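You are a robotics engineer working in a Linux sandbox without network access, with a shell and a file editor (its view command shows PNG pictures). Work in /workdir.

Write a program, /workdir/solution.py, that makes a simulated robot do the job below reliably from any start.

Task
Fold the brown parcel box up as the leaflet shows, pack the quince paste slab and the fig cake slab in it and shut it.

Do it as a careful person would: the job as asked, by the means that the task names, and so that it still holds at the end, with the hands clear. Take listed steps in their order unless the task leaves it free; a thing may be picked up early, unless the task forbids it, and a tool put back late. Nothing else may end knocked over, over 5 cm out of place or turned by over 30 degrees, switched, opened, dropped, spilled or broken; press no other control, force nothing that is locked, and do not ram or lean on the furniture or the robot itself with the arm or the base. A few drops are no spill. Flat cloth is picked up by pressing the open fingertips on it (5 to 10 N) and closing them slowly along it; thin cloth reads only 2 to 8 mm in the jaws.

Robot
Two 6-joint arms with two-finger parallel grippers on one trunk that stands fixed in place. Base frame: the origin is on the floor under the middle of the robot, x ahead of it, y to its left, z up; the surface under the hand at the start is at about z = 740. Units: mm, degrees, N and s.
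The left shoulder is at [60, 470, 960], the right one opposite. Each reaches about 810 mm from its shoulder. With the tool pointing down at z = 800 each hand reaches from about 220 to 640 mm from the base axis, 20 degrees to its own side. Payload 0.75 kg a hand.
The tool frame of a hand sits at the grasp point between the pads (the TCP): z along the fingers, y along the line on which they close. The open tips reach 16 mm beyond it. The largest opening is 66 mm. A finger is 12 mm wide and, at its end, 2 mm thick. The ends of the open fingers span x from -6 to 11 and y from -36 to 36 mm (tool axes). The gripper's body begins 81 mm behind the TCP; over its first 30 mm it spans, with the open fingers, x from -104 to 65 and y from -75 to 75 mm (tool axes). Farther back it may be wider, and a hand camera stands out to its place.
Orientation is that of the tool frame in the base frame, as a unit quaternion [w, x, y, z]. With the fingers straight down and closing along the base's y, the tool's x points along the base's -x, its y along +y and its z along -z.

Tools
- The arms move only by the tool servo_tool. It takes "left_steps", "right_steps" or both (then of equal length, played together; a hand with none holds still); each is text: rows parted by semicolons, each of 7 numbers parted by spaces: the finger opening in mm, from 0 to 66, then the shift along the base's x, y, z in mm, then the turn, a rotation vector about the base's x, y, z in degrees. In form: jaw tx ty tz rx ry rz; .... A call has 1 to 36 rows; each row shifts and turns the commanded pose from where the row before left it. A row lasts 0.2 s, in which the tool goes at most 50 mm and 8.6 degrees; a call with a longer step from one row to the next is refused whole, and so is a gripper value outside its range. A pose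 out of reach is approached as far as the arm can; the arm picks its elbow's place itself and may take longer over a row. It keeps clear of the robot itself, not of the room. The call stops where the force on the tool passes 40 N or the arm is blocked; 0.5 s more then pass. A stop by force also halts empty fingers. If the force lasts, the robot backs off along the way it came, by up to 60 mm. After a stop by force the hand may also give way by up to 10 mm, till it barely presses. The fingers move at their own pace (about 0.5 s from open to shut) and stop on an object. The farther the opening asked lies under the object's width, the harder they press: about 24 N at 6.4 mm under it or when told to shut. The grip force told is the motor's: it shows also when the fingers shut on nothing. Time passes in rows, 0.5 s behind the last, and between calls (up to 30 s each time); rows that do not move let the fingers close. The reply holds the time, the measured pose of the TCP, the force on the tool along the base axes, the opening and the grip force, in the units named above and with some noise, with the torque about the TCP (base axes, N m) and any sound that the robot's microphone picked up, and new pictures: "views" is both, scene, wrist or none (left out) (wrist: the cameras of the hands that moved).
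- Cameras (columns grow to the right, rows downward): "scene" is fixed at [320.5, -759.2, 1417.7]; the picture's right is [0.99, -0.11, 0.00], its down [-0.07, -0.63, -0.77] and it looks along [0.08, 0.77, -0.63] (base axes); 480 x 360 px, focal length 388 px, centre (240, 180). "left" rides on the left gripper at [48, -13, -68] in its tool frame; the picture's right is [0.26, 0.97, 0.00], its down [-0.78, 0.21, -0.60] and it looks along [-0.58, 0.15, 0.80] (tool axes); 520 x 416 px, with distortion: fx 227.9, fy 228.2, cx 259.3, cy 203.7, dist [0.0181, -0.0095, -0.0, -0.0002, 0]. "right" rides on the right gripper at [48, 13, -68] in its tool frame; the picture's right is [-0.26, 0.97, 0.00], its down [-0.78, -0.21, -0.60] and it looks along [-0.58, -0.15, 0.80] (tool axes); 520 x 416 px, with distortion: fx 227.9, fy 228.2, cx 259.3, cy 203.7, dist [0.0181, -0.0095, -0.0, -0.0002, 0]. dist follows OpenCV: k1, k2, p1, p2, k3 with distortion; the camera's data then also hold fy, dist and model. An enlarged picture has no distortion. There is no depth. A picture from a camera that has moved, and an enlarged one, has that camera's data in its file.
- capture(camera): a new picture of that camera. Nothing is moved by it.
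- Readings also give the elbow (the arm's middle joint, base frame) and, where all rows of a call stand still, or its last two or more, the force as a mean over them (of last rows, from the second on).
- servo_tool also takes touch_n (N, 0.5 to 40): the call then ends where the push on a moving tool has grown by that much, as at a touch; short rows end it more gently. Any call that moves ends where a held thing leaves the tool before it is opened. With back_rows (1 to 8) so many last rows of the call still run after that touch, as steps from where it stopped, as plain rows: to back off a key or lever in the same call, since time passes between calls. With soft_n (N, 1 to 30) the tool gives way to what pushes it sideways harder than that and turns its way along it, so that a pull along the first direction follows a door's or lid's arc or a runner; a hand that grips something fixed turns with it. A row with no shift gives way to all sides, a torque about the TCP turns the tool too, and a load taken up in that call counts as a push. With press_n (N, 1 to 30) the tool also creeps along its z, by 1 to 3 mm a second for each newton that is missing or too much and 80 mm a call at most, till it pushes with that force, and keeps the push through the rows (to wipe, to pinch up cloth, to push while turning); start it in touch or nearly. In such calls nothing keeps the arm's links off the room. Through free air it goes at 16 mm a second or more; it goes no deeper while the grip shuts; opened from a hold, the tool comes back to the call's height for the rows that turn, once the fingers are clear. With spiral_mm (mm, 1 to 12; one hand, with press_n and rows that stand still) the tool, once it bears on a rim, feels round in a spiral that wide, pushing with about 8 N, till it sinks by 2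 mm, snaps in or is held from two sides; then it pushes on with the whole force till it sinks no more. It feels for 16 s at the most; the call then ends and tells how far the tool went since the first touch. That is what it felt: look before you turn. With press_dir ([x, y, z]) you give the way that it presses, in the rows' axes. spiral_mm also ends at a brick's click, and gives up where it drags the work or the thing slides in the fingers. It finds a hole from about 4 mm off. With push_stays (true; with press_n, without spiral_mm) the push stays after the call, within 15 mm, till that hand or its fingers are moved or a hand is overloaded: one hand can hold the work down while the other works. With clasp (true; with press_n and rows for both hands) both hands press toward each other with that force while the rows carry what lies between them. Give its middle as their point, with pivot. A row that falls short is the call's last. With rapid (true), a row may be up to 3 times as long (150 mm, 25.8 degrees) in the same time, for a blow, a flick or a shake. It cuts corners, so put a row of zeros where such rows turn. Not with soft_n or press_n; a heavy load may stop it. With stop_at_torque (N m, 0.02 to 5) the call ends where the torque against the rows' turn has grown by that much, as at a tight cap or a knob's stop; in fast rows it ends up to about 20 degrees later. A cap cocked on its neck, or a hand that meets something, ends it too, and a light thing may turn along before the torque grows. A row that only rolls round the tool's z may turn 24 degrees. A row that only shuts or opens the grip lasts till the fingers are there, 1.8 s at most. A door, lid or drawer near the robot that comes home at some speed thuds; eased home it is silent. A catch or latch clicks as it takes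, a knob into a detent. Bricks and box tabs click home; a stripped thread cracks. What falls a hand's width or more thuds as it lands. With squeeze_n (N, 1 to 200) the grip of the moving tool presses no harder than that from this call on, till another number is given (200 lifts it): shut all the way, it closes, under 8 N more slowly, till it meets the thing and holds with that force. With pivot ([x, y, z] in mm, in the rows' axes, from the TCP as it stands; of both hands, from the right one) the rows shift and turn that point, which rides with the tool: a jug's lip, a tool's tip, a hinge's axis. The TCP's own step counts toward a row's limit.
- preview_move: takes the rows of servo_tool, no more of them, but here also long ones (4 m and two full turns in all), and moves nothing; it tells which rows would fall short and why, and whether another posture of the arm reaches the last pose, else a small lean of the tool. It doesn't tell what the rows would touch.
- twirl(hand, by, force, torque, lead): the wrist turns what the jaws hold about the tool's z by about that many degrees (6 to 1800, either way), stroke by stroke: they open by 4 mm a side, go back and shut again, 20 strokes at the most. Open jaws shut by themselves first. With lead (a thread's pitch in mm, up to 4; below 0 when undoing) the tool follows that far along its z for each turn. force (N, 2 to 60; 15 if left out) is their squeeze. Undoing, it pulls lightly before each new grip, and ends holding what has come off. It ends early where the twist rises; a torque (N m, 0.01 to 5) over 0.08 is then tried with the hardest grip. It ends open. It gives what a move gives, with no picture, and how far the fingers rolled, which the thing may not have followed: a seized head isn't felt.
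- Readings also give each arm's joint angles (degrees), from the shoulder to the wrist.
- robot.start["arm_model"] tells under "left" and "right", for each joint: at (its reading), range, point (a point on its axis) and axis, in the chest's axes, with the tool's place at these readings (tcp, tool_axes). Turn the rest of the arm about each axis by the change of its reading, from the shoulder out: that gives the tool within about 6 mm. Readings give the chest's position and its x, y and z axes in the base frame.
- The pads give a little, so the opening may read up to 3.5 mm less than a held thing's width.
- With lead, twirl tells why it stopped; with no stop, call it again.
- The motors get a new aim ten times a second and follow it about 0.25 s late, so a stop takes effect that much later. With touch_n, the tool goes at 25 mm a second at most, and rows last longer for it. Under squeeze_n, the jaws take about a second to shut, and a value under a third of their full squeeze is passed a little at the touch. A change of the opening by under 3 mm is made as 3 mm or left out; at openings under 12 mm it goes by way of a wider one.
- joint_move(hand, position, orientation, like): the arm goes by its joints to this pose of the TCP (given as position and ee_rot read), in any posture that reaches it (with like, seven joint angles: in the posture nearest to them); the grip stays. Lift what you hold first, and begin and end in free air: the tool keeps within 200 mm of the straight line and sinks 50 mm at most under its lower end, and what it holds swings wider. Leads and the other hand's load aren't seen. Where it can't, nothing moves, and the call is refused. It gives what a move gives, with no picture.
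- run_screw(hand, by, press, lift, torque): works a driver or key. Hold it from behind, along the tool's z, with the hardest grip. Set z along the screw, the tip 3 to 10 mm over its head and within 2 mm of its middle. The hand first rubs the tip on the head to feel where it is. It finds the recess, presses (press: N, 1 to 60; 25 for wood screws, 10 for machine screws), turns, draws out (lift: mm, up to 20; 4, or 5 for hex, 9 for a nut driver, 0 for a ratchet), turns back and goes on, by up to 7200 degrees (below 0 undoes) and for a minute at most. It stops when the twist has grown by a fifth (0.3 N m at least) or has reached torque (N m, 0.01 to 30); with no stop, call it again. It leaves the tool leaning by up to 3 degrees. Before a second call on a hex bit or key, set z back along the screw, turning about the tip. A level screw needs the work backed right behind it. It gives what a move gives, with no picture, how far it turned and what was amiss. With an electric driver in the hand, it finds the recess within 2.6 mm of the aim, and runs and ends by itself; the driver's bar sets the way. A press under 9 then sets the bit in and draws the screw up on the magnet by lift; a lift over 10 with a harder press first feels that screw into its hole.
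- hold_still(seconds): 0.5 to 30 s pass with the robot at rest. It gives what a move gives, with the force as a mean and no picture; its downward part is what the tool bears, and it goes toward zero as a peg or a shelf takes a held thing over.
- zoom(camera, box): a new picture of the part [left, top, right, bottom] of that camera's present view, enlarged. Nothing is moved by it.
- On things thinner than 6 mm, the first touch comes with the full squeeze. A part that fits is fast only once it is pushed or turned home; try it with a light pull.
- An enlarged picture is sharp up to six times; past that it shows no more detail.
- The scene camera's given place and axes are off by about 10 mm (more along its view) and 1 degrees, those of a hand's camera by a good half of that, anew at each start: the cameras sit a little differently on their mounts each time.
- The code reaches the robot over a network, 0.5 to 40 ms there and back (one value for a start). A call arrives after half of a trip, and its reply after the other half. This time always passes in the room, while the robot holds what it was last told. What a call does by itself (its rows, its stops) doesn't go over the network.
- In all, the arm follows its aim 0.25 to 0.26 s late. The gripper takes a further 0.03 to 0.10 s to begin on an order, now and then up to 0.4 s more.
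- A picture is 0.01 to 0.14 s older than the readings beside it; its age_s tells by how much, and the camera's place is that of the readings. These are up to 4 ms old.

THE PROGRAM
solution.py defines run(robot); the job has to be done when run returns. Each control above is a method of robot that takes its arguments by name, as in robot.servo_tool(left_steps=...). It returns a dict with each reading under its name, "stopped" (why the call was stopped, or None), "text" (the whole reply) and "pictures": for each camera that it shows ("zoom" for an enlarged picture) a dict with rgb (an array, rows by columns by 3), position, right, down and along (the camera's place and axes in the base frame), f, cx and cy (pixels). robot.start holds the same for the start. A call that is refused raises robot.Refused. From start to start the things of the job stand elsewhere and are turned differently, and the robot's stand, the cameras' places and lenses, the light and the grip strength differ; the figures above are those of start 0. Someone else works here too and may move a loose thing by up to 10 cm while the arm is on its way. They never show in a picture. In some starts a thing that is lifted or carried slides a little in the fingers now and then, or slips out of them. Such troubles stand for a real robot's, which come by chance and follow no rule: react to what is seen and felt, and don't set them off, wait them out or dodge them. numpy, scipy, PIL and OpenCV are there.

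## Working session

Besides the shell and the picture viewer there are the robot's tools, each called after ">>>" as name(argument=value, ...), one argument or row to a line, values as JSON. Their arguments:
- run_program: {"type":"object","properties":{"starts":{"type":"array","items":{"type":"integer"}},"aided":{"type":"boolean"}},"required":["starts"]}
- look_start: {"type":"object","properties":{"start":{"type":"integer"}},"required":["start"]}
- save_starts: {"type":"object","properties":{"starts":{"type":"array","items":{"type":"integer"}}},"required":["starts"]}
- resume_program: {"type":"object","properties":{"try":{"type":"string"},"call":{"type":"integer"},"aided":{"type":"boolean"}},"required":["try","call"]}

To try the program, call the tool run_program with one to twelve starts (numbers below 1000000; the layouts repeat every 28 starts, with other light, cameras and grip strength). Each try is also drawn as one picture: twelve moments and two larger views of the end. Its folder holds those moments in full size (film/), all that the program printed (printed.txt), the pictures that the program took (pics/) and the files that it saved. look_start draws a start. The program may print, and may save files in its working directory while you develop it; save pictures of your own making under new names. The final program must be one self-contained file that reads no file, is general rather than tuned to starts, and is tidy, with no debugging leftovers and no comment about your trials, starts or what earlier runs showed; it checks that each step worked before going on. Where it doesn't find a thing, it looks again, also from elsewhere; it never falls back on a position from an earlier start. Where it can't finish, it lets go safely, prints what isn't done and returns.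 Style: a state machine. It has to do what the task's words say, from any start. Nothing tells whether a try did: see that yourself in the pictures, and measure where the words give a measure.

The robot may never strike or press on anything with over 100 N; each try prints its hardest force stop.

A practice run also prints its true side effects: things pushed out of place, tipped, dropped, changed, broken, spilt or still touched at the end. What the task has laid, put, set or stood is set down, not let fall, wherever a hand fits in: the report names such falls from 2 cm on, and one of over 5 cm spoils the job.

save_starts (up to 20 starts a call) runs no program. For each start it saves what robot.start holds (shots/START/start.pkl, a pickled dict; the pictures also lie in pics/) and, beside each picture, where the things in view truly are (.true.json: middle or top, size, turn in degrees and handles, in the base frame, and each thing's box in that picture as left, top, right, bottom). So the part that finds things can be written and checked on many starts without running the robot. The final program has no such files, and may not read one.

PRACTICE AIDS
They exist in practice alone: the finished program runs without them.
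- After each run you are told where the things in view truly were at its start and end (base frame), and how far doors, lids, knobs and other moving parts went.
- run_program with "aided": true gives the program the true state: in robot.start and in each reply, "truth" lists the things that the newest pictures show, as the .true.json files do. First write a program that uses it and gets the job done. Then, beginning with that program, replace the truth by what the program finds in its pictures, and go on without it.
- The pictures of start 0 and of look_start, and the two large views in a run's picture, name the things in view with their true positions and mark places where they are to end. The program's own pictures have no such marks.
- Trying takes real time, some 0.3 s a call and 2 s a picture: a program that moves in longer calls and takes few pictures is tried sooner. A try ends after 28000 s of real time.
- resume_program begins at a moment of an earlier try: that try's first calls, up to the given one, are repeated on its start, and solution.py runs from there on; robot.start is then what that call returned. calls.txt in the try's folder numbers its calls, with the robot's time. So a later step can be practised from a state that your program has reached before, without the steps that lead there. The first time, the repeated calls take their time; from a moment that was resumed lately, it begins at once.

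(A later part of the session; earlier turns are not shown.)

View /workdir/runs/115_start101/film.png

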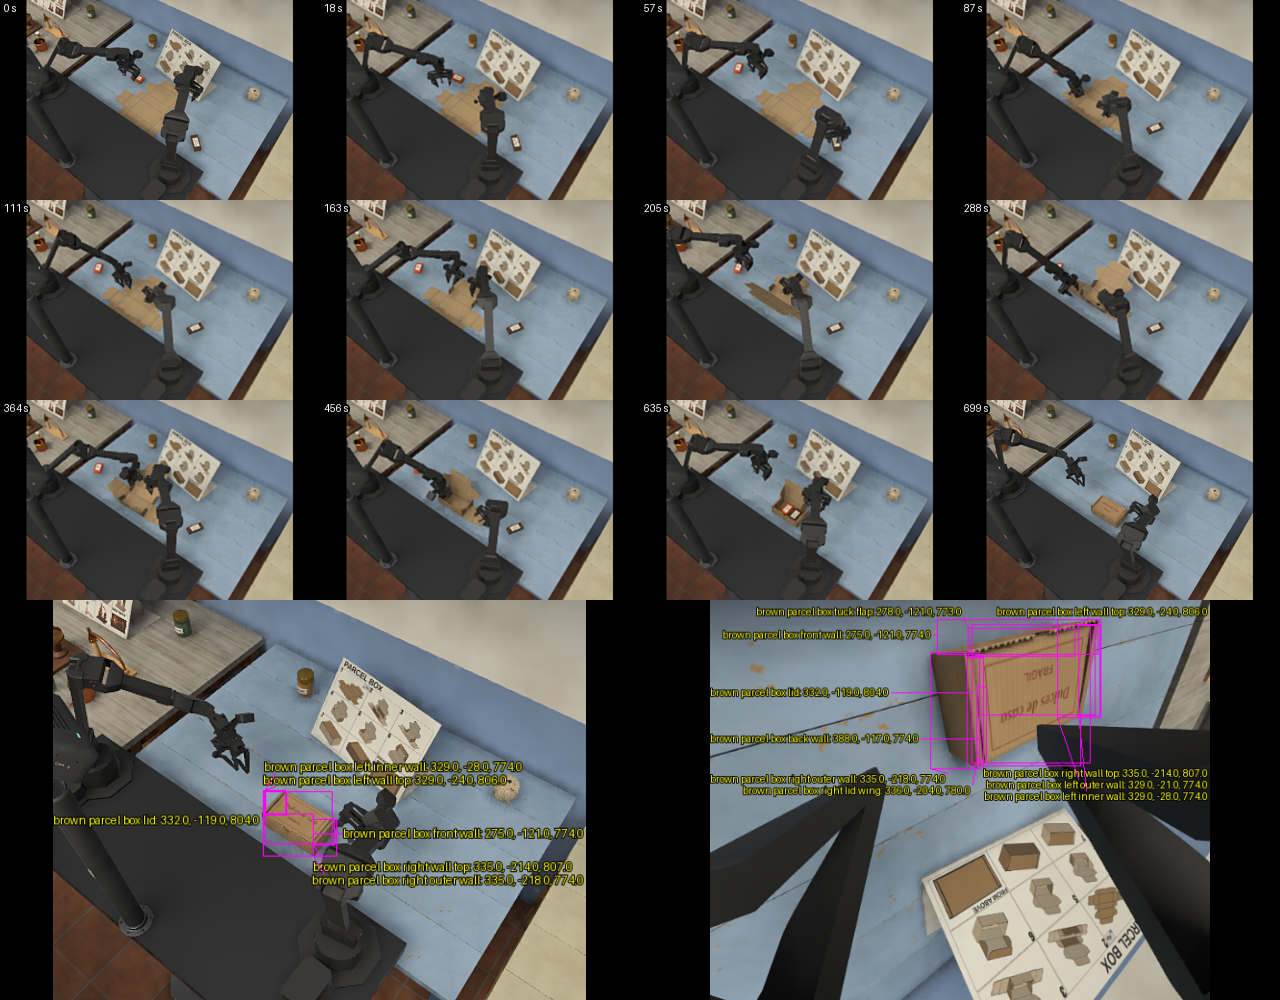

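```bash
cd /workdir && cat > tools/endsheet.py <<'EOF'
import sys,glob
from PIL import Image,ImageDraw
run=sys.argv[1]
ds=sorted(glob.glob(f'/workdir/runs/{run}_start*'),key=lambda d:int(d.split('start')[-1]))
for tag,idx in (('open',-4),('shut',-1)):
    W=Image.new('RGB',(1560,293*((len(ds)+3)//4)))
    for i,d in enumerate(ds):
        fs=sorted(glob.glob(d+'/pics/*zoom*.png'),key=lambda f:int(f.split('/')[-1].split('_')[0]))
        im=Image.open(fs[idx]).convert('RGB'); w,h=im.size
        im=im.crop((int(w*.18),int(h*.18),int(w*.72),int(h*.72))).resize((390,293),Image.LANCZOS)
        ImageDraw.Draw(im).text((3,3),d.split('_')[-1],fill=(255,255,0))
        W.paste(im,(390*(i%4),293*(i//4)))
    W.save(f'/workdir/v/{tag}.png')
EOF
python3 tools/endsheet.py 115; ls runs/115_start101/pics | tail -12; for d in runs/115_start*; do echo $d $(cat $d/printed.txt | tr '\n' '|'); done
```

```text
371_left.json
371_left.png
372_right.json
372_right.png
373_zoom.json
373_zoom.png
385_left.json
385_left.png
386_right.json
386_right.png
387_zoom.json
387_zoom.png
runs/115_start101 The box is folded, packed and shut.|
runs/115_start102 fig cake slab packed: the fig cake slab is not where it was|The box is folded, packed and shut.|
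runs/115_start103 The box is folded, packed and shut.|
runs/115_start104 The box is folded, packed and shut.|
runs/115_start105 The box is folded, packed and shut.|
runs/115_start106 The box is folded, packed and shut.|
runs/115_start107 The box is folded, packed and shut.|
runs/115_start108 The box is folded, packed and shut.|
runs/115_start109 The box is folded, packed and shut.|
runs/115_start110 The box is folded, packed and shut.|
runs/115_start111 fig cake slab packed: the fig cake slab is not where it was|The box is folded, packed and shut.|
runs/115_start112 The box is folded, packed and shut.|
```

View /workdir/v/open.png

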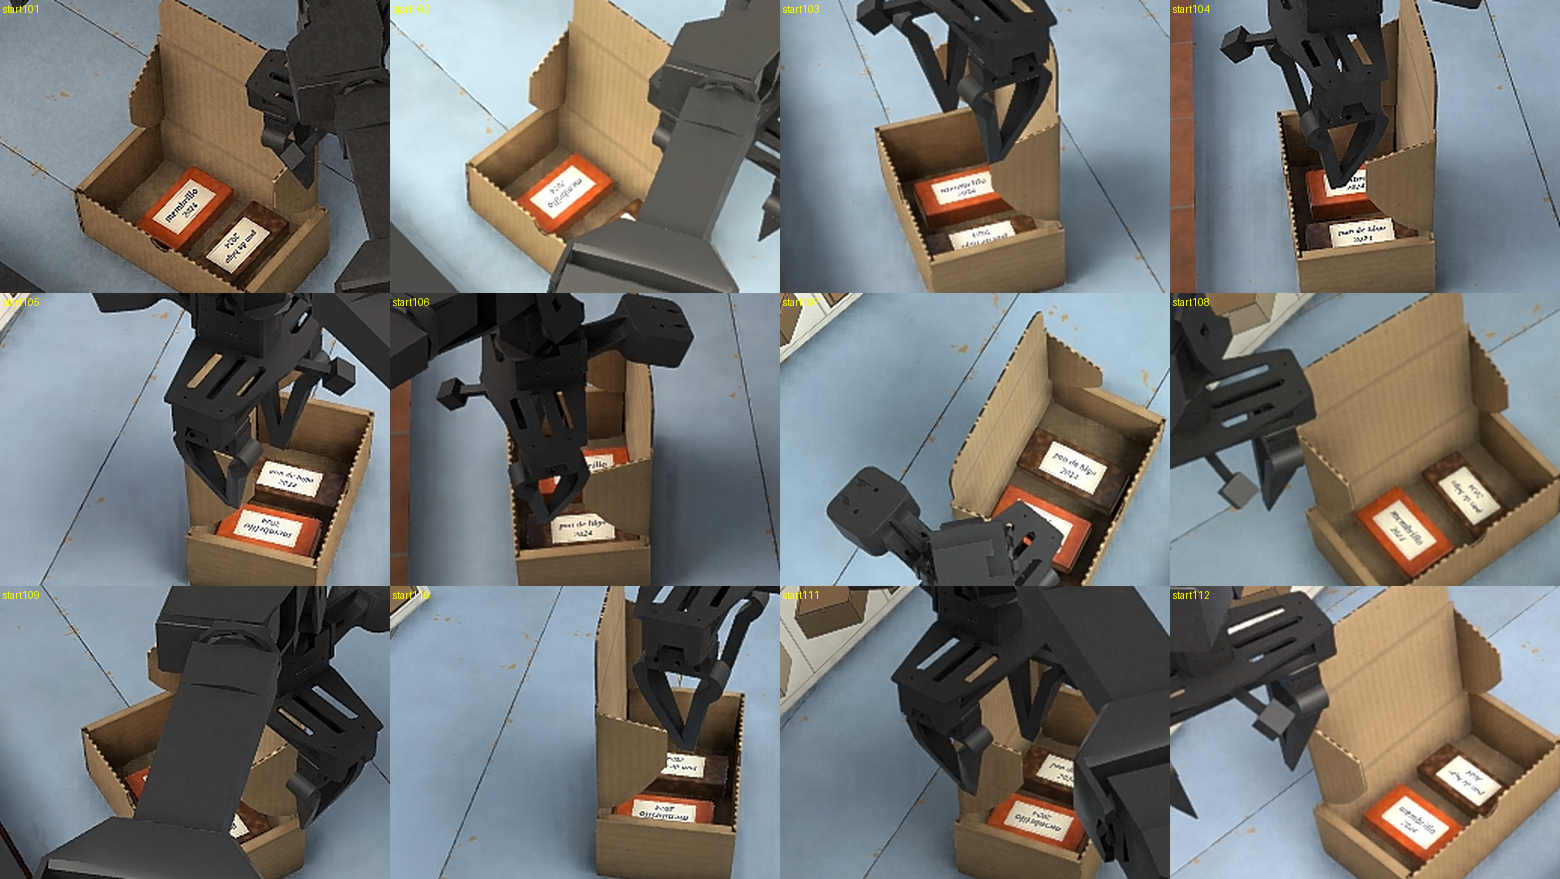

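View /workdir/v/shut.png

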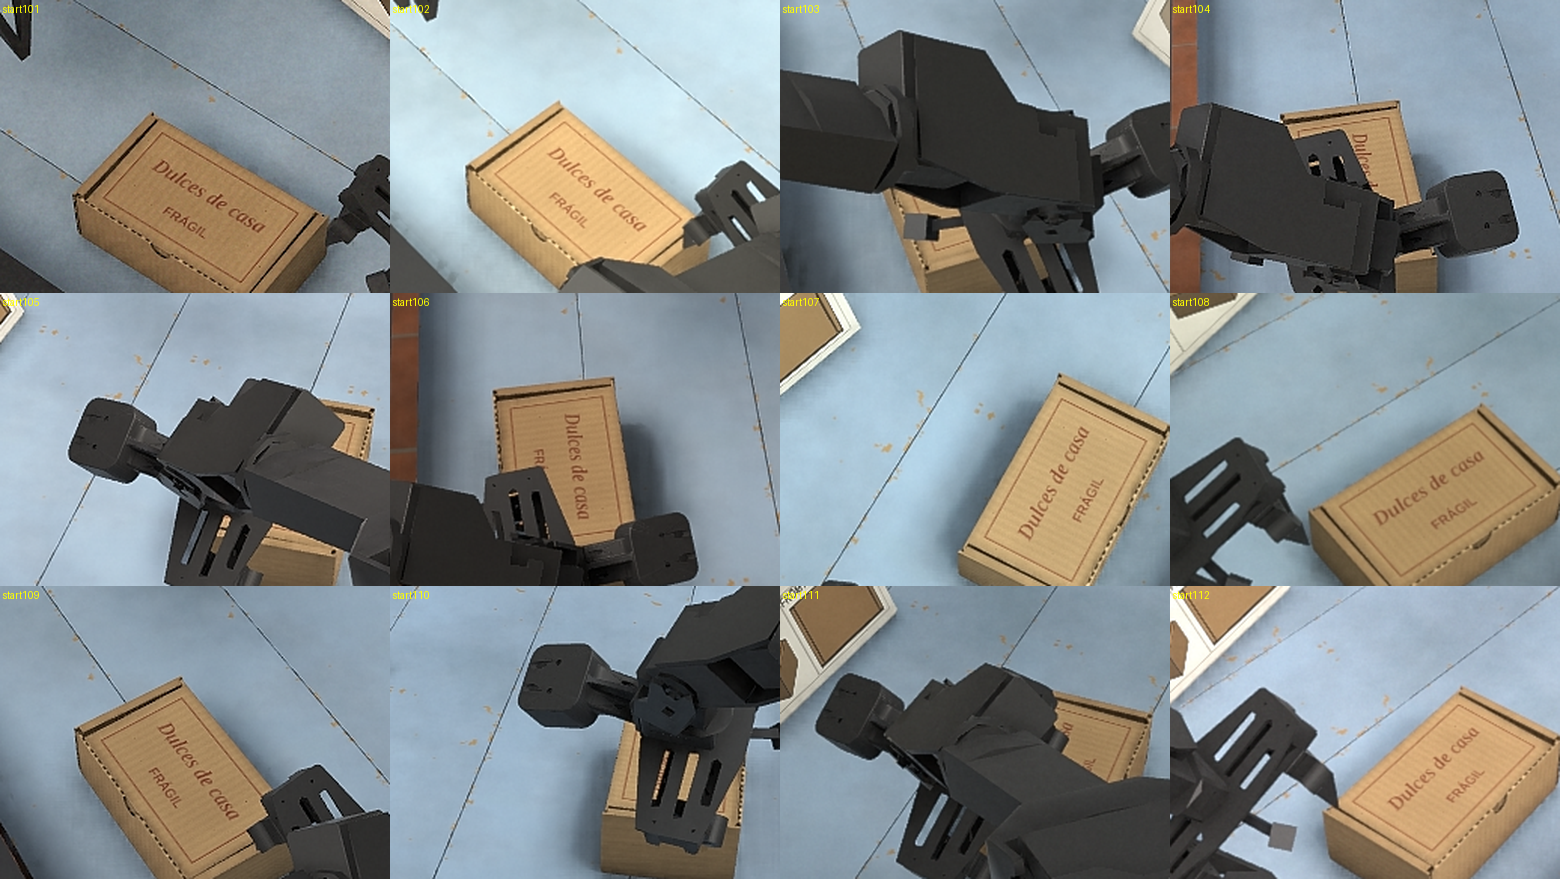

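```bash
cd /workdir && cat > tools/endwrist.py <<'EOF'
import sys,glob
from PIL import Image,ImageDraw
run=sys.argv[1]
ds=sorted(glob.glob(f'/workdir/runs/{run}_start*'),key=lambda d:int(d.split('start')[-1]))
W=Image.new('RGB',(1560,260*((len(ds)+3)//4)))
for i,d in enumerate(ds):
    fs=sorted(glob.glob(d+'/pics/*right*.png'),key=lambda f:int(f.split('/')[-1].split('_')[0]))
    im=Image.open(fs[-1]).convert('RGB').crop((170,0,470,200)).rotate(180).resize((390,260),Image.LANCZOS)
    ImageDraw.Draw(im).text((3,3),d.split('_')[-1],fill=(255,255,0))
    W.paste(im,(390*(i%4),260*(i//4)))
W.save('/workdir/v/wrist.png')
EOF
python3 tools/endwrist.py 115
```

```text
(no output)
```

View /workdir/v/wrist.png

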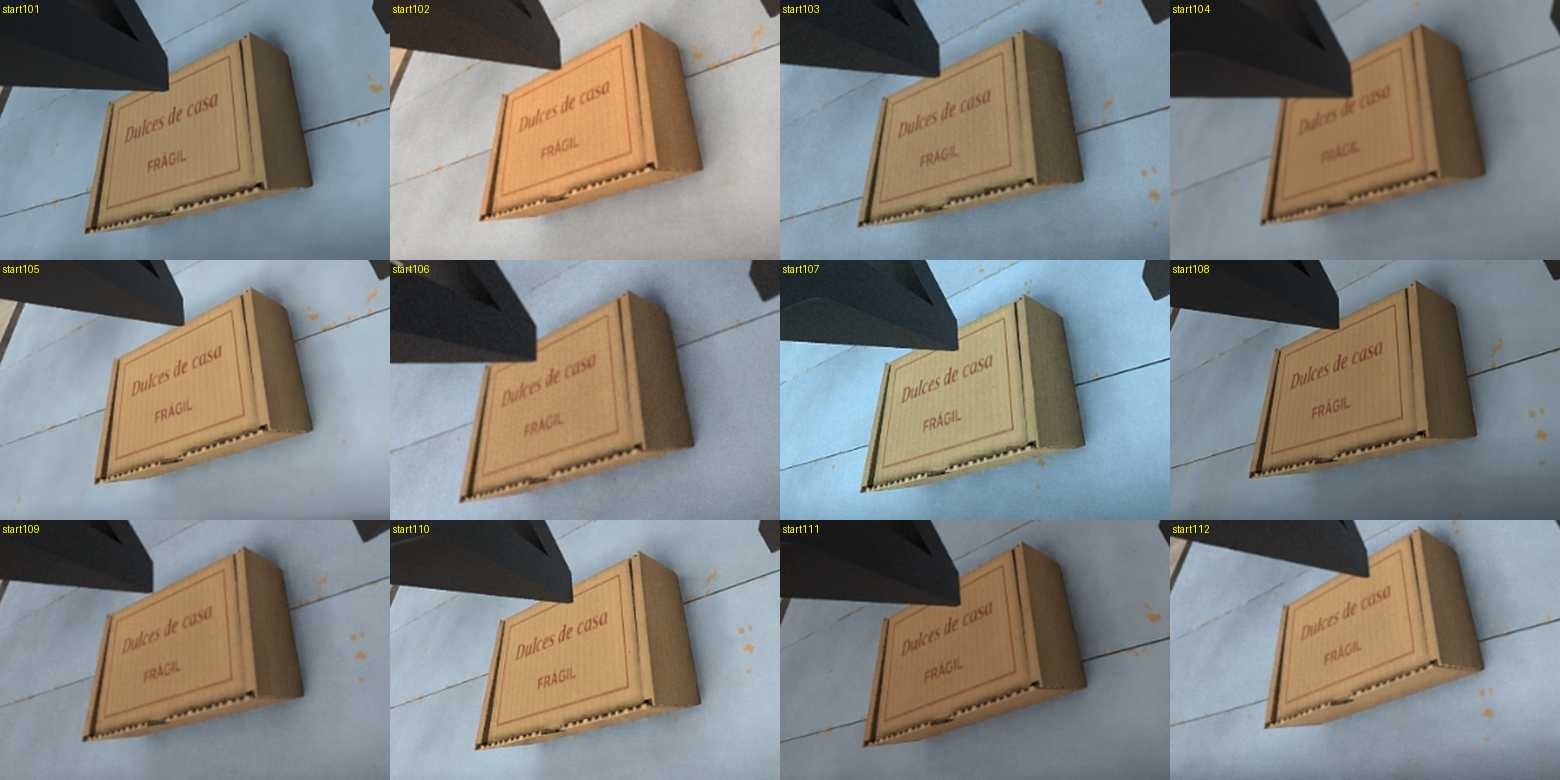

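>>> run_program(
  starts=[113,114,115,116,117,118,119,120,121,122,123,124],
)

```text
start 113: the program ran to its end; ended at 702 s after 338 calls; force stops 0; side effects: none; picture: runs/116_start113/film.png
truly, at the start (base frame, mm): brown parcel box middle [334.0, -54.0, 741.0], turned -87.0 degrees; quince paste slab middle [351.0, 340.0, 750.0], turned 29.0 degrees; brown parcel box inside top [338.0, -54.0, 743.0], turned -87.0 degrees; fig cake slab middle [489.0, -339.0, 750.0], turned -94.0 degrees; brown parcel box right wall top middle [343.0, -220.0, 741.0], turned to 0.0 degrees (shut 90.0, open 0.0); brown parcel box left wall top middle [325.0, 113.0, 741.0], turned to 0.0 degrees (shut 90.0, open 0.0); brown parcel box right inner wall middle [345.0, -256.0, 741.0], turned to 0.0 degrees (shut 90.0, open 0.0); brown parcel box left inner wall middle [323.0, 148.0, 741.0], turned to 0.0 degrees (shut 90.0, open 0.0); brown parcel box right outer wall middle [341.0, -185.0, 741.0], turned to -0.0 degrees (shut 90.0, open 0.0); brown parcel box right back ear middle [428.0, -169.0, 741.0], turned to 0.0 degrees (shut 90.0, open 0.0); brown parcel box left outer wall middle [327.0, 77.0, 741.0], turned to -0.0 degrees (shut 90.0, open 0.0); brown parcel box left back ear middle [415.0, 71.0, 741.0], turned to 0.0 degrees (shut 90.0, open 0.0); brown parcel box left front ear middle [240.0, 61.0, 741.0], turned to -0.0 degrees (shut 90.0, open 0.0); brown parcel box right lid wing middle [516.0, -155.0, 741.0], turned to 0.0 degrees (shut 90.0, open 0.0); brown parcel box right front ear middle [253.0, -178.0, 741.0], turned to -0.0 degrees (shut 90.0, open 0.0); brown parcel box back wall middle [423.0, -49.0, 741.0], turned to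 -0.0 degrees (shut 90.0, open 0.0)
truly, at the end (base frame, mm): brown parcel box left wall top middle [332.0, -28.0, 806.0], turned to 93.8 degrees (shut 90.0, open 0.0); brown parcel box right wall top middle [335.0, -218.0, 807.0], turned to 83.0 degrees (shut 90.0, open 0.0); brown parcel box left outer wall middle [332.0, -25.0, 774.0], turned to 89.6 degrees (shut 90.0, open 0.0); brown parcel box right outer wall middle [335.0, -222.0, 774.0], turned to 89.6 degrees (shut 90.0, open 0.0); brown parcel box left inner wall middle [332.0, -32.0, 774.0], turned to 85.6 degrees (shut 90.0, open 0.0); brown parcel box left lid wing middle [333.0, -41.0, 781.0], turned to 100.5 degrees (shut 90.0, open 0.0); brown parcel box right lid wing middle [336.0, -208.0, 780.0], turned to 94.2 degrees (shut 90.0, open 0.0); brown parcel box right inner wall middle [335.0, -215.0, 775.0], turned to 96.3 degrees (shut 90.0, open 0.0); brown parcel box lid middle [334.0, -123.0, 804.0], turned to 91.4 degrees (shut 90.0, open 0.0); brown parcel box front wall middle [276.0, -124.0, 774.0], turned to 89.3 degrees (shut 90.0, open 0.0); brown parcel box tuck flap middle [279.0, -124.0, 773.0], turned to 88.2 degrees (shut 90.0, open 0.0); brown parcel box back wall middle [389.0, -122.0, 774.0], turned to 91.0 degrees (shut 90.0, open 0.0)
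truly, parts that move: brown parcel box right wall top turns from 90 (shut) to 0 (open) degrees: 0 at the start, -0.6 to 99.1 on the way, 83 at the end; brown parcel box left wall top turns from 90 (shut) to 0 (open) degrees: 0 at the start, 0 to 98.4 on the way, 93.8 at the end; brown parcel box right inner wall turns from 90 (shut) to 0 (open) degrees: 0 at the start, -0.2 to 112 on the way, 96.3 at the end; brown parcel box left inner wall turns from 90 (shut) to 0 (open) degrees: 0 at the start, 0 to 110 on the way, 85.6 at the end; brown parcel box right outer wall turns from 90 (shut) to 0 (open) degrees: -0 at the start, -3.4 to 90.4 on the way, 89.6 at the end; brown parcel box right back ear turns from 90 (shut) to 0 (open) degrees: 0 at the start, 0 to 172 on the way, 89.5 at the end; brown parcel box left outer wall turns from 90 (shut) to 0 (open) degrees: -0 at the start, -0 to 90.4 on the way, 89.6 at the end; brown parcel box left back ear turns from 90 (shut) to 0 (open) degrees: 0 at the start, 0 to 172 on the way, 89.5 at the end
The box is folded, packed and shut.

start 114: the program ran to its end; ended at 678 s after 319 calls; force stops 0; side effects: none; picture: runs/116_start114/film.png
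truly, at the start (base frame, mm): brown parcel box middle [335.0, 85.0, 741.0], turned -80.0 degrees; quince paste slab middle [418.0, 397.0, 750.0], turned -151.0 degrees; brown parcel box inside top [339.0, 85.0, 743.0], turned -80.0 degrees; fig cake slab middle [507.0, -219.0, 750.0], turned -39.0 degrees; brown parcel box left outer wall middle [312.0, 214.0, 741.0], turned to -0.0 degrees (shut 90.0, open 0.0); brown parcel box left back ear middle [401.0, 218.0, 741.0], turned to 0.0 degrees (shut 90.0, open 0.0); brown parcel box left wall top middle [306.0, 249.0, 741.0], turned to 0.0 degrees (shut 90.0, open 0.0); brown parcel box left inner wall middle [300.0, 284.0, 741.0], turned to 0.0 degrees (shut 90.0, open 0.0); brown parcel box right outer wall middle [357.0, -44.0, 741.0], turned to -0.0 degrees (shut 90.0, open 0.0); brown parcel box right wall top middle [363.0, -80.0, 741.0], turned to 0.0 degrees (shut 90.0, open 0.0); brown parcel box left front ear middle [228.0, 188.0, 741.0], turned to -0.0 degrees (shut 90.0, open 0.0); brown parcel box left lid wing middle [490.0, 224.0, 741.0], turned to 0.0 degrees (shut 90.0, open 0.0); brown parcel box back wall middle [423.0, 100.0, 741.0], turned to -0.0 degrees (shut 90.0, open 0.0); brown parcel box right inner wall middle [369.0, -114.0, 741.0], turned to 0.0 degrees (shut 90.0, open 0.0); brown parcel box right front ear middle [269.0, -48.0, 741.0], turned to -0.0 degrees (shut 90.0, open 0.0); brown parcel box right back ear middle [442.0, -19.0, 741.0], turned to 0.0 degrees (shut 90.0, open 0.0)
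truly, at the end (base frame, mm): brown parcel box left wall top middle [342.0, -20.0, 806.0], turned to 93.9 degrees (shut 90.0, open 0.0); brown parcel box right wall top middle [345.0, -211.0, 807.0], turned to 87.6 degrees (shut 90.0, open 0.0); brown parcel box left outer wall middle [342.0, -17.0, 774.0], turned to 89.6 degrees (shut 90.0, open 0.0); brown parcel box left lid wing middle [343.0, -32.0, 780.0], turned to 98.9 degrees (shut 90.0, open 0.0); brown parcel box left inner wall middle [342.0, -24.0, 774.0], turned to 85.5 degrees (shut 90.0, open 0.0); brown parcel box right outer wall middle [345.0, -214.0, 774.0], turned to 89.6 degrees (shut 90.0, open 0.0); brown parcel box right lid wing middle [346.0, -201.0, 780.0], turned to 92.5 degrees (shut 90.0, open 0.0); brown parcel box right inner wall middle [345.0, -207.0, 775.0], turned to 91.8 degrees (shut 90.0, open 0.0); brown parcel box lid middle [344.0, -115.0, 804.0], turned to 91.2 degrees (shut 90.0, open 0.0); brown parcel box front wall middle [286.0, -116.0, 774.0], turned to 89.2 degrees (shut 90.0, open 0.0); brown parcel box tuck flap middle [289.0, -116.0, 773.0], turned to 88.4 degrees (shut 90.0, open 0.0); brown parcel box back wall middle [399.0, -114.0, 774.0], turned to 91.2 degrees (shut 90.0, open 0.0)
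truly, parts that move: brown parcel box left outer wall turns from 90 (shut) to 0 (open) degrees: -0 at the start, -0 to 90.4 on the way, 89.6 at the end; brown parcel box left back ear turns from 90 (shut) to 0 (open) degrees: 0 at the start, 0 to 172 on the way, 89.5 at the end; brown parcel box left wall top turns from 90 (shut) to 0 (open) degrees: 0 at the start, 0 to 98.3 on the way, 93.9 at the end; brown parcel box left inner wall turns from 90 (shut) to 0 (open) degrees: 0 at the start, 0 to 109.8 on the way, 85.5 at the end; brown parcel box right outer wall turns from 90 (shut) to 0 (open) degrees: -0 at the start, -3.5 to 90.4 on the way, 89.6 at the end; brown parcel box right wall top turns from 90 (shut) to 0 (open) degrees: 0 at the start, -0.4 to 98.5 on the way, 87.6 at the end; brown parcel box left front ear turns from 90 (shut) to 0 (open) degrees: -0 at the start, -20.4 to 172 on the way, 89.5 at the end; brown parcel box left lid wing turns from 90 (shut) to 0 (open) degrees: 0 at the start, 0 to 172 on the way, 98.9 at the end
The box is folded, packed and shut.

start 115: the program ran to its end; ended at 726 s after 349 calls; force stops 0; side effects: none; picture: runs/116_start115/film.png
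truly, at the start (base frame, mm): brown parcel box middle [338.0, -7.0, 741.0], turned -56.0 degrees; quince paste slab middle [312.0, 343.0, 750.0], turned 80.0 degrees; brown parcel box inside top [342.0, -5.0, 743.0], turned -56.0 degrees; fig cake slab middle [529.0, -360.0, 750.0], turned -68.0 degrees; brown parcel box right front ear middle [331.0, -156.0, 741.0], turned to -0.0 degrees (shut 90.0, open 0.0); brown parcel box right wall top middle [430.0, -146.0, 741.0], turned to 0.0 degrees (shut 90.0, open 0.0); brown parcel box right inner wall middle [450.0, -176.0, 741.0], turned to 0.0 degrees (shut 90.0, open 0.0); brown parcel box right outer wall middle [411.0, -116.0, 741.0], turned to -0.0 degrees (shut 90.0, open 0.0); brown parcel box left back ear middle [345.0, 141.0, 741.0], turned to 0.0 degrees (shut 90.0, open 0.0); brown parcel box left outer wall middle [266.0, 102.0, 741.0], turned to -0.0 degrees (shut 90.0, open 0.0); brown parcel box left wall top middle [246.0, 132.0, 741.0], turned to 0.0 degrees (shut 90.0, open 0.0); brown parcel box left inner wall middle [227.0, 161.0, 741.0], turned to 0.0 degrees (shut 90.0, open 0.0); brown parcel box left lid wing middle [424.0, 183.0, 741.0], turned to 0.0 degrees (shut 90.0, open 0.0); brown parcel box front wall middle [264.0, -56.0, 741.0], turned to 0.0 degrees (shut 90.0, open 0.0); brown parcel box back wall middle [413.0, 42.0, 741.0], turned to -0.0 degrees (shut 90.0, open 0.0); brown parcel box right back ear middle [478.0, -59.0, 741.0], turned to 0.0 degrees (shut 90.0, open 0.0)
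truly, at the end (base frame, mm): brown parcel box left wall top middle [330.0, -23.0, 806.0], turned to 94.0 degrees (shut 90.0, open 0.0); brown parcel box right wall top middle [336.0, -213.0, 807.0], turned to 86.5 degrees (shut 90.0, open 0.0); brown parcel box left outer wall middle [330.0, -20.0, 774.0], turned to 89.6 degrees (shut 90.0, open 0.0); brown parcel box right outer wall middle [336.0, -217.0, 774.0], turned to 89.6 degrees (shut 90.0, open 0.0); brown parcel box left lid wing middle [332.0, -33.0, 780.0], turned to 94.6 degrees (shut 90.0, open 0.0); brown parcel box left inner wall middle [330.0, -27.0, 774.0], turned to 85.3 degrees (shut 90.0, open 0.0); brown parcel box right lid wing middle [336.0, -203.0, 780.0], turned to 93.9 degrees (shut 90.0, open 0.0); brown parcel box right inner wall middle [335.0, -209.0, 775.0], turned to 92.9 degrees (shut 90.0, open 0.0); brown parcel box lid middle [333.0, -118.0, 804.0], turned to 91.3 degrees (shut 90.0, open 0.0); brown parcel box front wall middle [276.0, -120.0, 774.0], turned to 89.3 degrees (shut 90.0, open 0.0); brown parcel box tuck flap middle [279.0, -120.0, 773.0], turned to 88.3 degrees (shut 90.0, open 0.0); brown parcel box back wall middle [389.0, -117.0, 774.0], turned to 91.1 degrees (shut 90.0, open 0.0)
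truly, parts that move: brown parcel box right front ear turns from 90 (shut) to 0 (open) degrees: -0 at the start, -17.3 to 172 on the way, 89.5 at the end; brown parcel box right wall top turns from 90 (shut) to 0 (open) degrees: 0 at the start, -0.4 to 98.2 on the way, 86.5 at the end; brown parcel box right inner wall turns from 90 (shut) to 0 (open) degrees: 0 at the start, -0.1 to 109.9 on the way, 92.9 at the end; brown parcel box right outer wall turns from 90 (shut) to 0 (open) degrees: -0 at the start, -3.2 to 90.4 on the way, 89.6 at the end; brown parcel box left back ear turns from 90 (shut) to 0 (open) degrees: 0 at the start, 0 to 172 on the way, 89.5 at the end; brown parcel box left outer wall turns from 90 (shut) to 0 (open) degrees: -0 at the start, -0 to 90.5 on the way, 89.6 at the end; brown parcel box left wall top turns from 90 (shut) to 0 (open) degrees: 0 at the start, 0 to 98.1 on the way, 94 at the end; brown parcel box left inner wall turns from 90 (shut) to 0 (open) degrees: 0 at the start, 0 to 106.7 on the way, 85.3 at the end
quince paste slab packed: the quince paste slab is not where it was
The box is folded, packed and shut.

start 116: the program ran to its end; ended at 674 s after 318 calls; force stops 0; side effects: none; picture: runs/116_start116/film.png
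truly, at the start (base frame, mm): brown parcel box middle [288.0, 38.0, 741.0], turned -74.0 degrees; quince paste slab middle [460.0, 358.0, 750.0], turned -72.0 degrees; brown parcel box inside top [292.0, 39.0, 743.0], turned -74.0 degrees; fig cake slab middle [436.0, -198.0, 750.0], turned -145.0 degrees; brown parcel box left back ear middle [341.0, 177.0, 741.0], turned to 0.0 degrees (shut 90.0, open 0.0); brown parcel box left outer wall middle [253.0, 164.0, 741.0], turned to -0.0 degrees (shut 90.0, open 0.0); brown parcel box right front ear middle [236.0, -101.0, 741.0], turned to -0.0 degrees (shut 90.0, open 0.0); brown parcel box right outer wall middle [323.0, -88.0, 741.0], turned to -0.0 degrees (shut 90.0, open 0.0); brown parcel box left wall top middle [244.0, 199.0, 741.0], turned to 0.0 degrees (shut 90.0, open 0.0); brown parcel box right wall top middle [333.0, -123.0, 741.0], turned to 0.0 degrees (shut 90.0, open 0.0); brown parcel box right inner wall middle [343.0, -156.0, 741.0], turned to 0.0 degrees (shut 90.0, open 0.0); brown parcel box back wall middle [374.0, 62.0, 741.0], turned to -0.0 degrees (shut 90.0, open 0.0); brown parcel box left inner wall middle [234.0, 233.0, 741.0], turned to 0.0 degrees (shut 90.0, open 0.0); brown parcel box left lid wing middle [429.0, 193.0, 741.0], turned to 0.0 degrees (shut 90.0, open 0.0); brown parcel box front wall middle [203.0, 15.0, 741.0], turned to 0.0 degrees (shut 90.0, open 0.0); brown parcel box left front ear middle [172.0, 130.0, 741.0], turned to -0.0 degrees (shut 90.0, open 0.0)
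truly, at the end (base frame, mm): brown parcel box left wall top middle [331.0, -23.0, 806.0], turned to 93.9 degrees (shut 90.0, open 0.0); brown parcel box right wall top middle [347.0, -212.0, 807.0], turned to 89.8 degrees (shut 90.0, open 0.0); brown parcel box left outer wall middle [330.0, -19.0, 774.0], turned to 89.6 degrees (shut 90.0, open 0.0); brown parcel box left lid wing middle [333.0, -35.0, 780.0], turned to 99.3 degrees (shut 90.0, open 0.0); brown parcel box left inner wall middle [331.0, -27.0, 774.0], turned to 85.4 degrees (shut 90.0, open 0.0); brown parcel box right outer wall middle [348.0, -216.0, 774.0], turned to 89.6 degrees (shut 90.0, open 0.0); brown parcel box right lid wing middle [348.0, -203.0, 780.0], turned to 93.1 degrees (shut 90.0, open 0.0); brown parcel box right inner wall middle [347.0, -209.0, 775.0], turned to 89.6 degrees (shut 90.0, open 0.0); brown parcel box lid middle [339.0, -118.0, 804.0], turned to 91.2 degrees (shut 90.0, open 0.0); brown parcel box front wall middle [282.0, -123.0, 774.0], turned to 89.2 degrees (shut 90.0, open 0.0); brown parcel box tuck flap middle [285.0, -122.0, 773.0], turned to 88.4 degrees (shut 90.0, open 0.0); brown parcel box back wall middle [395.0, -113.0, 774.0], turned to 91.2 degrees (shut 90.0, open 0.0); leaflet middle [729.0, 57.0, 873.0], turned -100.0 degrees
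truly, parts that move: brown parcel box left back ear turns from 90 (shut) to 0 (open) degrees: 0 at the start, 0 to 172 on the way, 89.5 at the end; brown parcel box left outer wall turns from 90 (shut) to 0 (open) degrees: -0 at the start, -0 to 90.4 on the way, 89.6 at the end; brown parcel box right front ear turns from 90 (shut) to 0 (open) degrees: -0 at the start, -21.8 to 172 on the way, 89.5 at the end; brown parcel box right outer wall turns from 90 (shut) to 0 (open) degrees: -0 at the start, -2.8 to 90.4 on the way, 89.6 at the end; brown parcel box left wall top turns from 90 (shut) to 0 (open) degrees: 0 at the start, 0 to 98.2 on the way, 93.9 at the end; brown parcel box right wall top turns from 90 (shut) to 0 (open) degrees: 0 at the start, -0.2 to 99.1 on the way, 89.8 at the end; brown parcel box right inner wall turns from 90 (shut) to 0 (open) degrees: 0 at the start, 0 to 109.4 on the way, 89.6 at the end; brown parcel box back wall turns from 90 (shut) to 0 (open) degrees: -0 at the start, -0 to 92.4 on the way, 91.2 at the end
The box is folded, packed and shut.

start 117: the program ran to its end; ended at 665 s after 317 calls; force stops 0; side effects: none; picture: runs/116_start117/film.png
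truly, at the start (base frame, mm): brown parcel box middle [361.0, -56.0, 741.0], turned -80.0 degrees; quince paste slab middle [363.0, 244.0, 750.0], turned 140.0 degrees; brown parcel box inside top [365.0, -56.0, 743.0], turned -80.0 degrees; fig cake slab middle [427.0, -387.0, 750.0], turned 132.0 degrees; brown parcel box right wall top middle [389.0, -221.0, 741.0], turned to 0.0 degrees (shut 90.0, open 0.0); brown parcel box right inner wall middle [395.0, -256.0, 741.0], turned to 0.0 degrees (shut 90.0, open 0.0); brown parcel box right outer wall middle [383.0, -186.0, 741.0], turned to -0.0 degrees (shut 90.0, open 0.0); brown parcel box left back ear middle [428.0, 76.0, 741.0], turned to 0.0 degrees (shut 90.0, open 0.0); brown parcel box left inner wall middle [328.0, 143.0, 741.0], turned to 0.0 degrees (shut 90.0, open 0.0); brown parcel box left wall top middle [334.0, 108.0, 741.0], turned to 0.0 degrees (shut 90.0, open 0.0); brown parcel box left outer wall middle [340.0, 73.0, 741.0], turned to -0.0 degrees (shut 90.0, open 0.0); brown parcel box right front ear middle [295.0, -189.0, 741.0], turned to -0.0 degrees (shut 90.0, open 0.0); brown parcel box right back ear middle [468.0, -160.0, 741.0], turned to 0.0 degrees (shut 90.0, open 0.0); brown parcel box left lid wing middle [517.0, 82.0, 741.0], turned to 0.0 degrees (shut 90.0, open 0.0); brown parcel box left front ear middle [255.0, 47.0, 741.0], turned to -0.0 degrees (shut 90.0, open 0.0); brown parcel box back wall middle [449.0, -42.0, 741.0], turned to -0.0 degrees (shut 90.0, open 0.0)
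truly, at the end (base frame, mm): brown parcel box left wall top middle [338.0, -25.0, 806.0], turned to 93.8 degrees (shut 90.0, open 0.0); brown parcel box right wall top middle [344.0, -215.0, 807.0], turned to 82.0 degrees (shut 90.0, open 0.0); brown parcel box left outer wall middle [338.0, -21.0, 774.0], turned to 89.6 degrees (shut 90.0, open 0.0); brown parcel box left lid wing middle [340.0, -36.0, 780.0], turned to 99.0 degrees (shut 90.0, open 0.0); brown parcel box left inner wall middle [338.0, -28.0, 774.0], turned to 85.5 degrees (shut 90.0, open 0.0); brown parcel box right outer wall middle [344.0, -218.0, 774.0], turned to 89.6 degrees (shut 90.0, open 0.0); brown parcel box right lid wing middle [345.0, -205.0, 780.0], turned to 92.6 degrees (shut 90.0, open 0.0); brown parcel box right inner wall middle [344.0, -211.0, 775.0], turned to 97.3 degrees (shut 90.0, open 0.0); brown parcel box lid middle [341.0, -120.0, 804.0], turned to 91.5 degrees (shut 90.0, open 0.0); brown parcel box front wall middle [284.0, -121.0, 774.0], turned to 89.3 degrees (shut 90.0, open 0.0); brown parcel box tuck flap middle [287.0, -121.0, 773.0], turned to 88.1 degrees (shut 90.0, open 0.0); brown parcel box back wall middle [397.0, -118.0, 774.0], turned to 90.9 degrees (shut 90.0, open 0.0)
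truly, parts that move: brown parcel box right wall top turns from 90 (shut) to 0 (open) degrees: 0 at the start, -0.3 to 98.5 on the way, 82 at the end; brown parcel box right inner wall turns from 90 (shut) to 0 (open) degrees: 0 at the start, 0 to 107.9 on the way, 97.3 at the end; brown parcel box right outer wall turns from 90 (shut) to 0 (open) degrees: -0 at the start, -3.1 to 90.4 on the way, 89.6 at the end; brown parcel box left back ear turns from 90 (shut) to 0 (open) degrees: 0 at the start, 0 to 172 on the way, 89.5 at the end; brown parcel box left inner wall turns from 90 (shut) to 0 (open) degrees: 0 at the start, 0 to 107.7 on the way, 85.5 at the end; brown parcel box left wall top turns from 90 (shut) to 0 (open) degrees: 0 at the start, 0 to 98 on the way, 93.8 at the end; brown parcel box left outer wall turns from 90 (shut) to 0 (open) degrees: -0 at the start, -0 to 90.4 on the way, 89.6 at the end; brown parcel box right front ear turns from 90 (shut) to 0 (open) degrees: -0 at the start, -23.6 to 172 on the way, 89.5 at the end
The box is folded, packed and shut.

start 118: the program ran to its end; ended at 705 s after 339 calls; force stops 0; side effects: none; picture: runs/116_start118/film.png
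truly, at the start (base frame, mm): brown parcel box middle [361.0, 84.0, 741.0], turned -63.0 degrees; quince paste slab middle [330.0, 416.0, 750.0], turned 62.0 degrees; brown parcel box inside top [365.0, 86.0, 743.0], turned -63.0 degrees; fig cake slab middle [541.0, -249.0, 750.0], turned -46.0 degrees; brown parcel box left back ear middle [385.0, 231.0, 741.0], turned to 0.0 degrees (shut 90.0, open 0.0); brown parcel box left lid wing middle [468.0, 264.0, 741.0], turned to 0.0 degrees (shut 90.0, open 0.0); brown parcel box left outer wall middle [301.0, 201.0, 741.0], turned to -0.0 degrees (shut 90.0, open 0.0); brown parcel box left wall top middle [285.0, 233.0, 741.0], turned to 0.0 degrees (shut 90.0, open 0.0); brown parcel box left inner wall middle [269.0, 264.0, 741.0], turned to 0.0 degrees (shut 90.0, open 0.0); brown parcel box right front ear middle [338.0, -62.0, 741.0], turned to -0.0 degrees (shut 90.0, open 0.0); brown parcel box right outer wall middle [421.0, -32.0, 741.0], turned to -0.0 degrees (shut 90.0, open 0.0); brown parcel box back wall middle [440.0, 125.0, 741.0], turned to -0.0 degrees (shut 90.0, open 0.0); brown parcel box lid middle [518.0, 165.0, 741.0], turned to -0.0 degrees (shut 90.0, open 0.0); brown parcel box right wall top middle [437.0, -64.0, 741.0], turned to 0.0 degrees (shut 90.0, open 0.0); brown parcel box right inner wall middle [453.0, -96.0, 741.0], turned to 0.0 degrees (shut 90.0, open 0.0); brown parcel box front wall middle [282.0, 44.0, 741.0], turned to 0.0 degrees (shut 90.0, open 0.0)
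truly, at the end (base frame, mm): brown parcel box left wall top middle [340.0, -27.0, 806.0], turned to 93.2 degrees (shut 90.0, open 0.0); brown parcel box right wall top middle [343.0, -217.0, 807.0], turned to 83.8 degrees (shut 90.0, open 0.0); brown parcel box left outer wall middle [340.0, -24.0, 774.0], turned to 89.6 degrees (shut 90.0, open 0.0); brown parcel box right outer wall middle [343.0, -221.0, 774.0], turned to 89.6 degrees (shut 90.0, open 0.0); brown parcel box left inner wall middle [340.0, -31.0, 774.0], turned to 86.1 degrees (shut 90.0, open 0.0); brown parcel box left lid wing middle [341.0, -39.0, 780.0], turned to 99.2 degrees (shut 90.0, open 0.0); brown parcel box right lid wing middle [344.0, -207.0, 780.0], turned to 95.1 degrees (shut 90.0, open 0.0); brown parcel box right inner wall middle [343.0, -214.0, 775.0], turned to 95.5 degrees (shut 90.0, open 0.0); brown parcel box lid middle [342.0, -122.0, 804.0], turned to 91.2 degrees (shut 90.0, open 0.0); brown parcel box front wall middle [285.0, -123.0, 774.0], turned to 89.2 degrees (shut 90.0, open 0.0); brown parcel box tuck flap middle [288.0, -123.0, 773.0], turned to 88.4 degrees (shut 90.0, open 0.0); brown parcel box back wall middle [398.0, -121.0, 774.0], turned to 91.2 degrees (shut 90.0, open 0.0)
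truly, parts that move: brown parcel box left back ear turns from 90 (shut) to 0 (open) degrees: 0 at the start, 0 to 172 on the way, 89.5 at the end; brown parcel box left lid wing turns from 90 (shut) to 0 (open) degrees: 0 at the start, -0.5 to 172 on the way, 99.2 at the end; brown parcel box left outer wall turns from 90 (shut) to 0 (open) degrees: -0 at the start, -0 to 90.4 on the way, 89.6 at the end; brown parcel box left wall top turns from 90 (shut) to 0 (open) degrees: 0 at the start, 0 to 97.9 on the way, 93.2 at the end; brown parcel box left inner wall turns from 90 (shut) to 0 (open) degrees: 0 at the start, 0 to 106 on the way, 86.1 at the end; brown parcel box right front ear turns from 90 (shut) to 0 (open) degrees: -0 at the start, -19.4 to 172 on the way, 89.5 at the end; brown parcel box right outer wall turns from 90 (shut) to 0 (open) degrees: -0 at the start, -2.2 to 90.4 on the way, 89.6 at the end; brown parcel box back wall turns from 90 (shut) to 0 (open) degrees: -0 at the start, -0 to 92.4 on the way, 91.2 at the end
The box is folded, packed and shut.

start 119: the program ran to its end; ended at 687 s after 323 calls; force stops 0; side effects: none; picture: runs/116_start119/film.png
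truly, at the start (base frame, mm): brown parcel box middle [337.0, -35.0, 741.0], turned -89.0 degrees; quince paste slab middle [382.0, 311.0, 750.0], turned 140.0 degrees; brown parcel box inside top [341.0, -35.0, 743.0], turned -89.0 degrees; fig cake slab middle [461.0, -475.0, 750.0], turned -164.0 degrees; brown parcel box left outer wall middle [335.0, 96.0, 741.0], turned to -0.0 degrees (shut 90.0, open 0.0); brown parcel box left wall top middle [335.0, 132.0, 741.0], turned to 0.0 degrees (shut 90.0, open 0.0); brown parcel box left inner wall middle [334.0, 167.0, 741.0], turned to 0.0 degrees (shut 90.0, open 0.0); brown parcel box left back ear middle [423.0, 86.0, 741.0], turned to 0.0 degrees (shut 90.0, open 0.0); brown parcel box left front ear middle [248.0, 84.0, 741.0], turned to -0.0 degrees (shut 90.0, open 0.0); brown parcel box right inner wall middle [340.0, -237.0, 741.0], turned to 0.0 degrees (shut 90.0, open 0.0); brown parcel box right wall top middle [339.0, -202.0, 741.0], turned to 0.0 degrees (shut 90.0, open 0.0); brown parcel box right back ear middle [426.0, -154.0, 741.0], turned to 0.0 degrees (shut 90.0, open 0.0); brown parcel box right outer wall middle [339.0, -166.0, 741.0], turned to -0.0 degrees (shut 90.0, open 0.0); brown parcel box back wall middle [426.0, -34.0, 741.0], turned to -0.0 degrees (shut 90.0, open 0.0); brown parcel box front wall middle [248.0, -36.0, 741.0], turned to 0.0 degrees (shut 90.0, open 0.0); brown parcel box left lid wing middle [512.0, 79.0, 741.0], turned to 0.0 degrees (shut 90.0, open 0.0)
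truly, at the end (base frame, mm): brown parcel box left wall top middle [326.0, -17.0, 806.0], turned to 94.1 degrees (shut 90.0, open 0.0); brown parcel box right wall top middle [331.0, -207.0, 807.0], turned to 86.1 degrees (shut 90.0, open 0.0); brown parcel box left outer wall middle [326.0, -14.0, 774.0], turned to 89.6 degrees (shut 90.0, open 0.0); brown parcel box left lid wing middle [327.0, -29.0, 780.0], turned to 98.9 degrees (shut 90.0, open 0.0); brown parcel box left inner wall middle [326.0, -21.0, 774.0], turned to 85.2 degrees (shut 90.0, open 0.0); brown parcel box right outer wall middle [331.0, -211.0, 774.0], turned to 89.6 degrees (shut 90.0, open 0.0); brown parcel box right lid wing middle [332.0, -198.0, 780.0], turned to 93.1 degrees (shut 90.0, open 0.0); brown parcel box right inner wall middle [331.0, -204.0, 775.0], turned to 93.3 degrees (shut 90.0, open 0.0); brown parcel box lid middle [329.0, -112.0, 804.0], turned to 91.2 degrees (shut 90.0, open 0.0); brown parcel box front wall middle [271.0, -114.0, 774.0], turned to 89.2 degrees (shut 90.0, open 0.0); brown parcel box tuck flap middle [274.0, -114.0, 773.0], turned to 88.4 degrees (shut 90.0, open 0.0); brown parcel box back wall middle [384.0, -111.0, 774.0], turned to 91.2 degrees (shut 90.0, open 0.0)
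truly, parts that move: brown parcel box left outer wall turns from 90 (shut) to 0 (open) degrees: -0 at the start, -0 to 90.7 on the way, 89.6 at the end; brown parcel box left wall top turns from 90 (shut) to 0 (open) degrees: 0 at the start, 0 to 95.6 on the way, 94.1 at the end; brown parcel box left inner wall turns from 90 (shut) to 0 (open) degrees: 0 at the start, 0 to 111.2 on the way, 85.2 at the end; brown parcel box left back ear turns from 90 (shut) to 0 (open) degrees: 0 at the start, 0 to 172 on the way, 89.5 at the end; brown parcel box left front ear turns from 90 (shut) to 0 (open) degrees: -0 at the start, -19.3 to 172 on the way, 89.5 at the end; brown parcel box right inner wall turns from 90 (shut) to 0 (open) degrees: 0 at the start, -0.3 to 111.8 on the way, 93.3 at the end; brown parcel box right wall top turns from 90 (shut) to 0 (open) degrees: 0 at the start, -0.8 to 98.2 on the way, 86.1 at the end; brown parcel box right back ear turns from 90 (shut) to 0 (open) degrees: 0 at the start, 0 to 172 on the way, 89.5 at the end
The box is folded, packed and shut.

start 120: the program ran to its end; ended at 764 s after 366 calls; force stops 0; side effects: none; picture: runs/116_start120/film.png
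truly, at the start (base frame, mm): brown parcel box middle [342.0, -113.0, 741.0], turned -110.0 degrees; quince paste slab middle [324.0, 272.0, 750.0], turned -46.0 degrees; brown parcel box inside top [345.0, -114.0, 743.0], turned -110.0 degrees; fig cake slab middle [534.0, -354.0, 750.0], turned -57.0 degrees; brown parcel box left wall top middle [398.0, 44.0, 741.0], turned to 0.0 degrees (shut 90.0, open 0.0); brown parcel box left outer wall middle [386.0, 11.0, 741.0], turned to -0.0 degrees (shut 90.0, open 0.0); brown parcel box left front ear middle [300.0, 30.0, 741.0], turned to -0.0 degrees (shut 90.0, open 0.0); brown parcel box left inner wall middle [410.0, 78.0, 741.0], turned to 0.0 degrees (shut 90.0, open 0.0); brown parcel box left back ear middle [465.0, -29.0, 741.0], turned to 0.0 degrees (shut 90.0, open 0.0); brown parcel box right wall top middle [285.0, -269.0, 741.0], turned to 0.0 degrees (shut 90.0, open 0.0); brown parcel box right back ear middle [383.0, -255.0, 741.0], turned to 0.0 degrees (shut 90.0, open 0.0); brown parcel box right inner wall middle [273.0, -303.0, 741.0], turned to 0.0 degrees (shut 90.0, open 0.0); brown parcel box right outer wall middle [297.0, -236.0, 741.0], turned to -0.0 degrees (shut 90.0, open 0.0); brown parcel box front wall middle [258.0, -82.0, 741.0], turned to 0.0 degrees (shut 90.0, open 0.0); brown parcel box right lid wing middle [470.0, -277.0, 741.0], turned to 0.0 degrees (shut 90.0, open 0.0); brown parcel box back wall middle [426.0, -143.0, 741.0], turned to -0.0 degrees (shut 90.0, open 0.0)
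truly, at the end (base frame, mm): brown parcel box left wall top middle [345.0, -19.0, 806.0], turned to 93.1 degrees (shut 90.0, open 0.0); brown parcel box right wall top middle [350.0, -209.0, 807.0], turned to 83.0 degrees (shut 90.0, open 0.0); brown parcel box left outer wall middle [345.0, -16.0, 774.0], turned to 89.6 degrees (shut 90.0, open 0.0); brown parcel box right outer wall middle [350.0, -213.0, 774.0], turned to 89.6 degrees (shut 90.0, open 0.0); brown parcel box left inner wall middle [345.0, -23.0, 774.0], turned to 86.3 degrees (shut 90.0, open 0.0); brown parcel box left lid wing middle [347.0, -31.0, 781.0], turned to 99.7 degrees (shut 90.0, open 0.0); brown parcel box right lid wing middle [351.0, -199.0, 780.0], turned to 94.5 degrees (shut 90.0, open 0.0); brown parcel box right inner wall middle [350.0, -205.0, 775.0], turned to 96.3 degrees (shut 90.0, open 0.0); brown parcel box lid middle [348.0, -114.0, 804.0], turned to 91.2 degrees (shut 90.0, open 0.0); brown parcel box front wall middle [291.0, -116.0, 774.0], turned to 89.2 degrees (shut 90.0, open 0.0); brown parcel box tuck flap middle [294.0, -115.0, 773.0], turned to 88.4 degrees (shut 90.0, open 0.0); brown parcel box back wall middle [403.0, -113.0, 774.0], turned to 91.2 degrees (shut 90.0, open 0.0)
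truly, parts that move: brown parcel box left wall top turns from 90 (shut) to 0 (open) degrees: 0 at the start, 0 to 98.3 on the way, 93.1 at the end; brown parcel box left outer wall turns from 90 (shut) to 0 (open) degrees: -0 at the start, -0 to 90.4 on the way, 89.6 at the end; brown parcel box left front ear turns from 90 (shut) to 0 (open) degrees: -0 at the start, -21.6 to 172 on the way, 89.7 at the end; brown parcel box left inner wall turns from 90 (shut) to 0 (open) degrees: 0 at the start, 0 to 106.8 on the way, 86.3 at the end; brown parcel box left back ear turns from 90 (shut) to 0 (open) degrees: 0 at the start, 0 to 172 on the way, 89.5 at the end; brown parcel box right wall top turns from 90 (shut) to 0 (open) degrees: 0 at the start, -0.2 to 98.5 on the way, 83 at the end; brown parcel box right back ear turns from 90 (shut) to 0 (open) degrees: 0 at the start, 0 to 172 on the way, 89.5 at the end; brown parcel box right inner wall turns from 90 (shut) to 0 (open) degrees: 0 at the start, 0 to 107.5 on the way, 96.3 at the end
quince paste slab packed: the quince paste slab is not in the fingers
The box is folded, packed and shut.

start 121: the program ran to its end; ended at 708 s after 339 calls; force stops 0; side effects: none; picture: runs/116_start121/film.png
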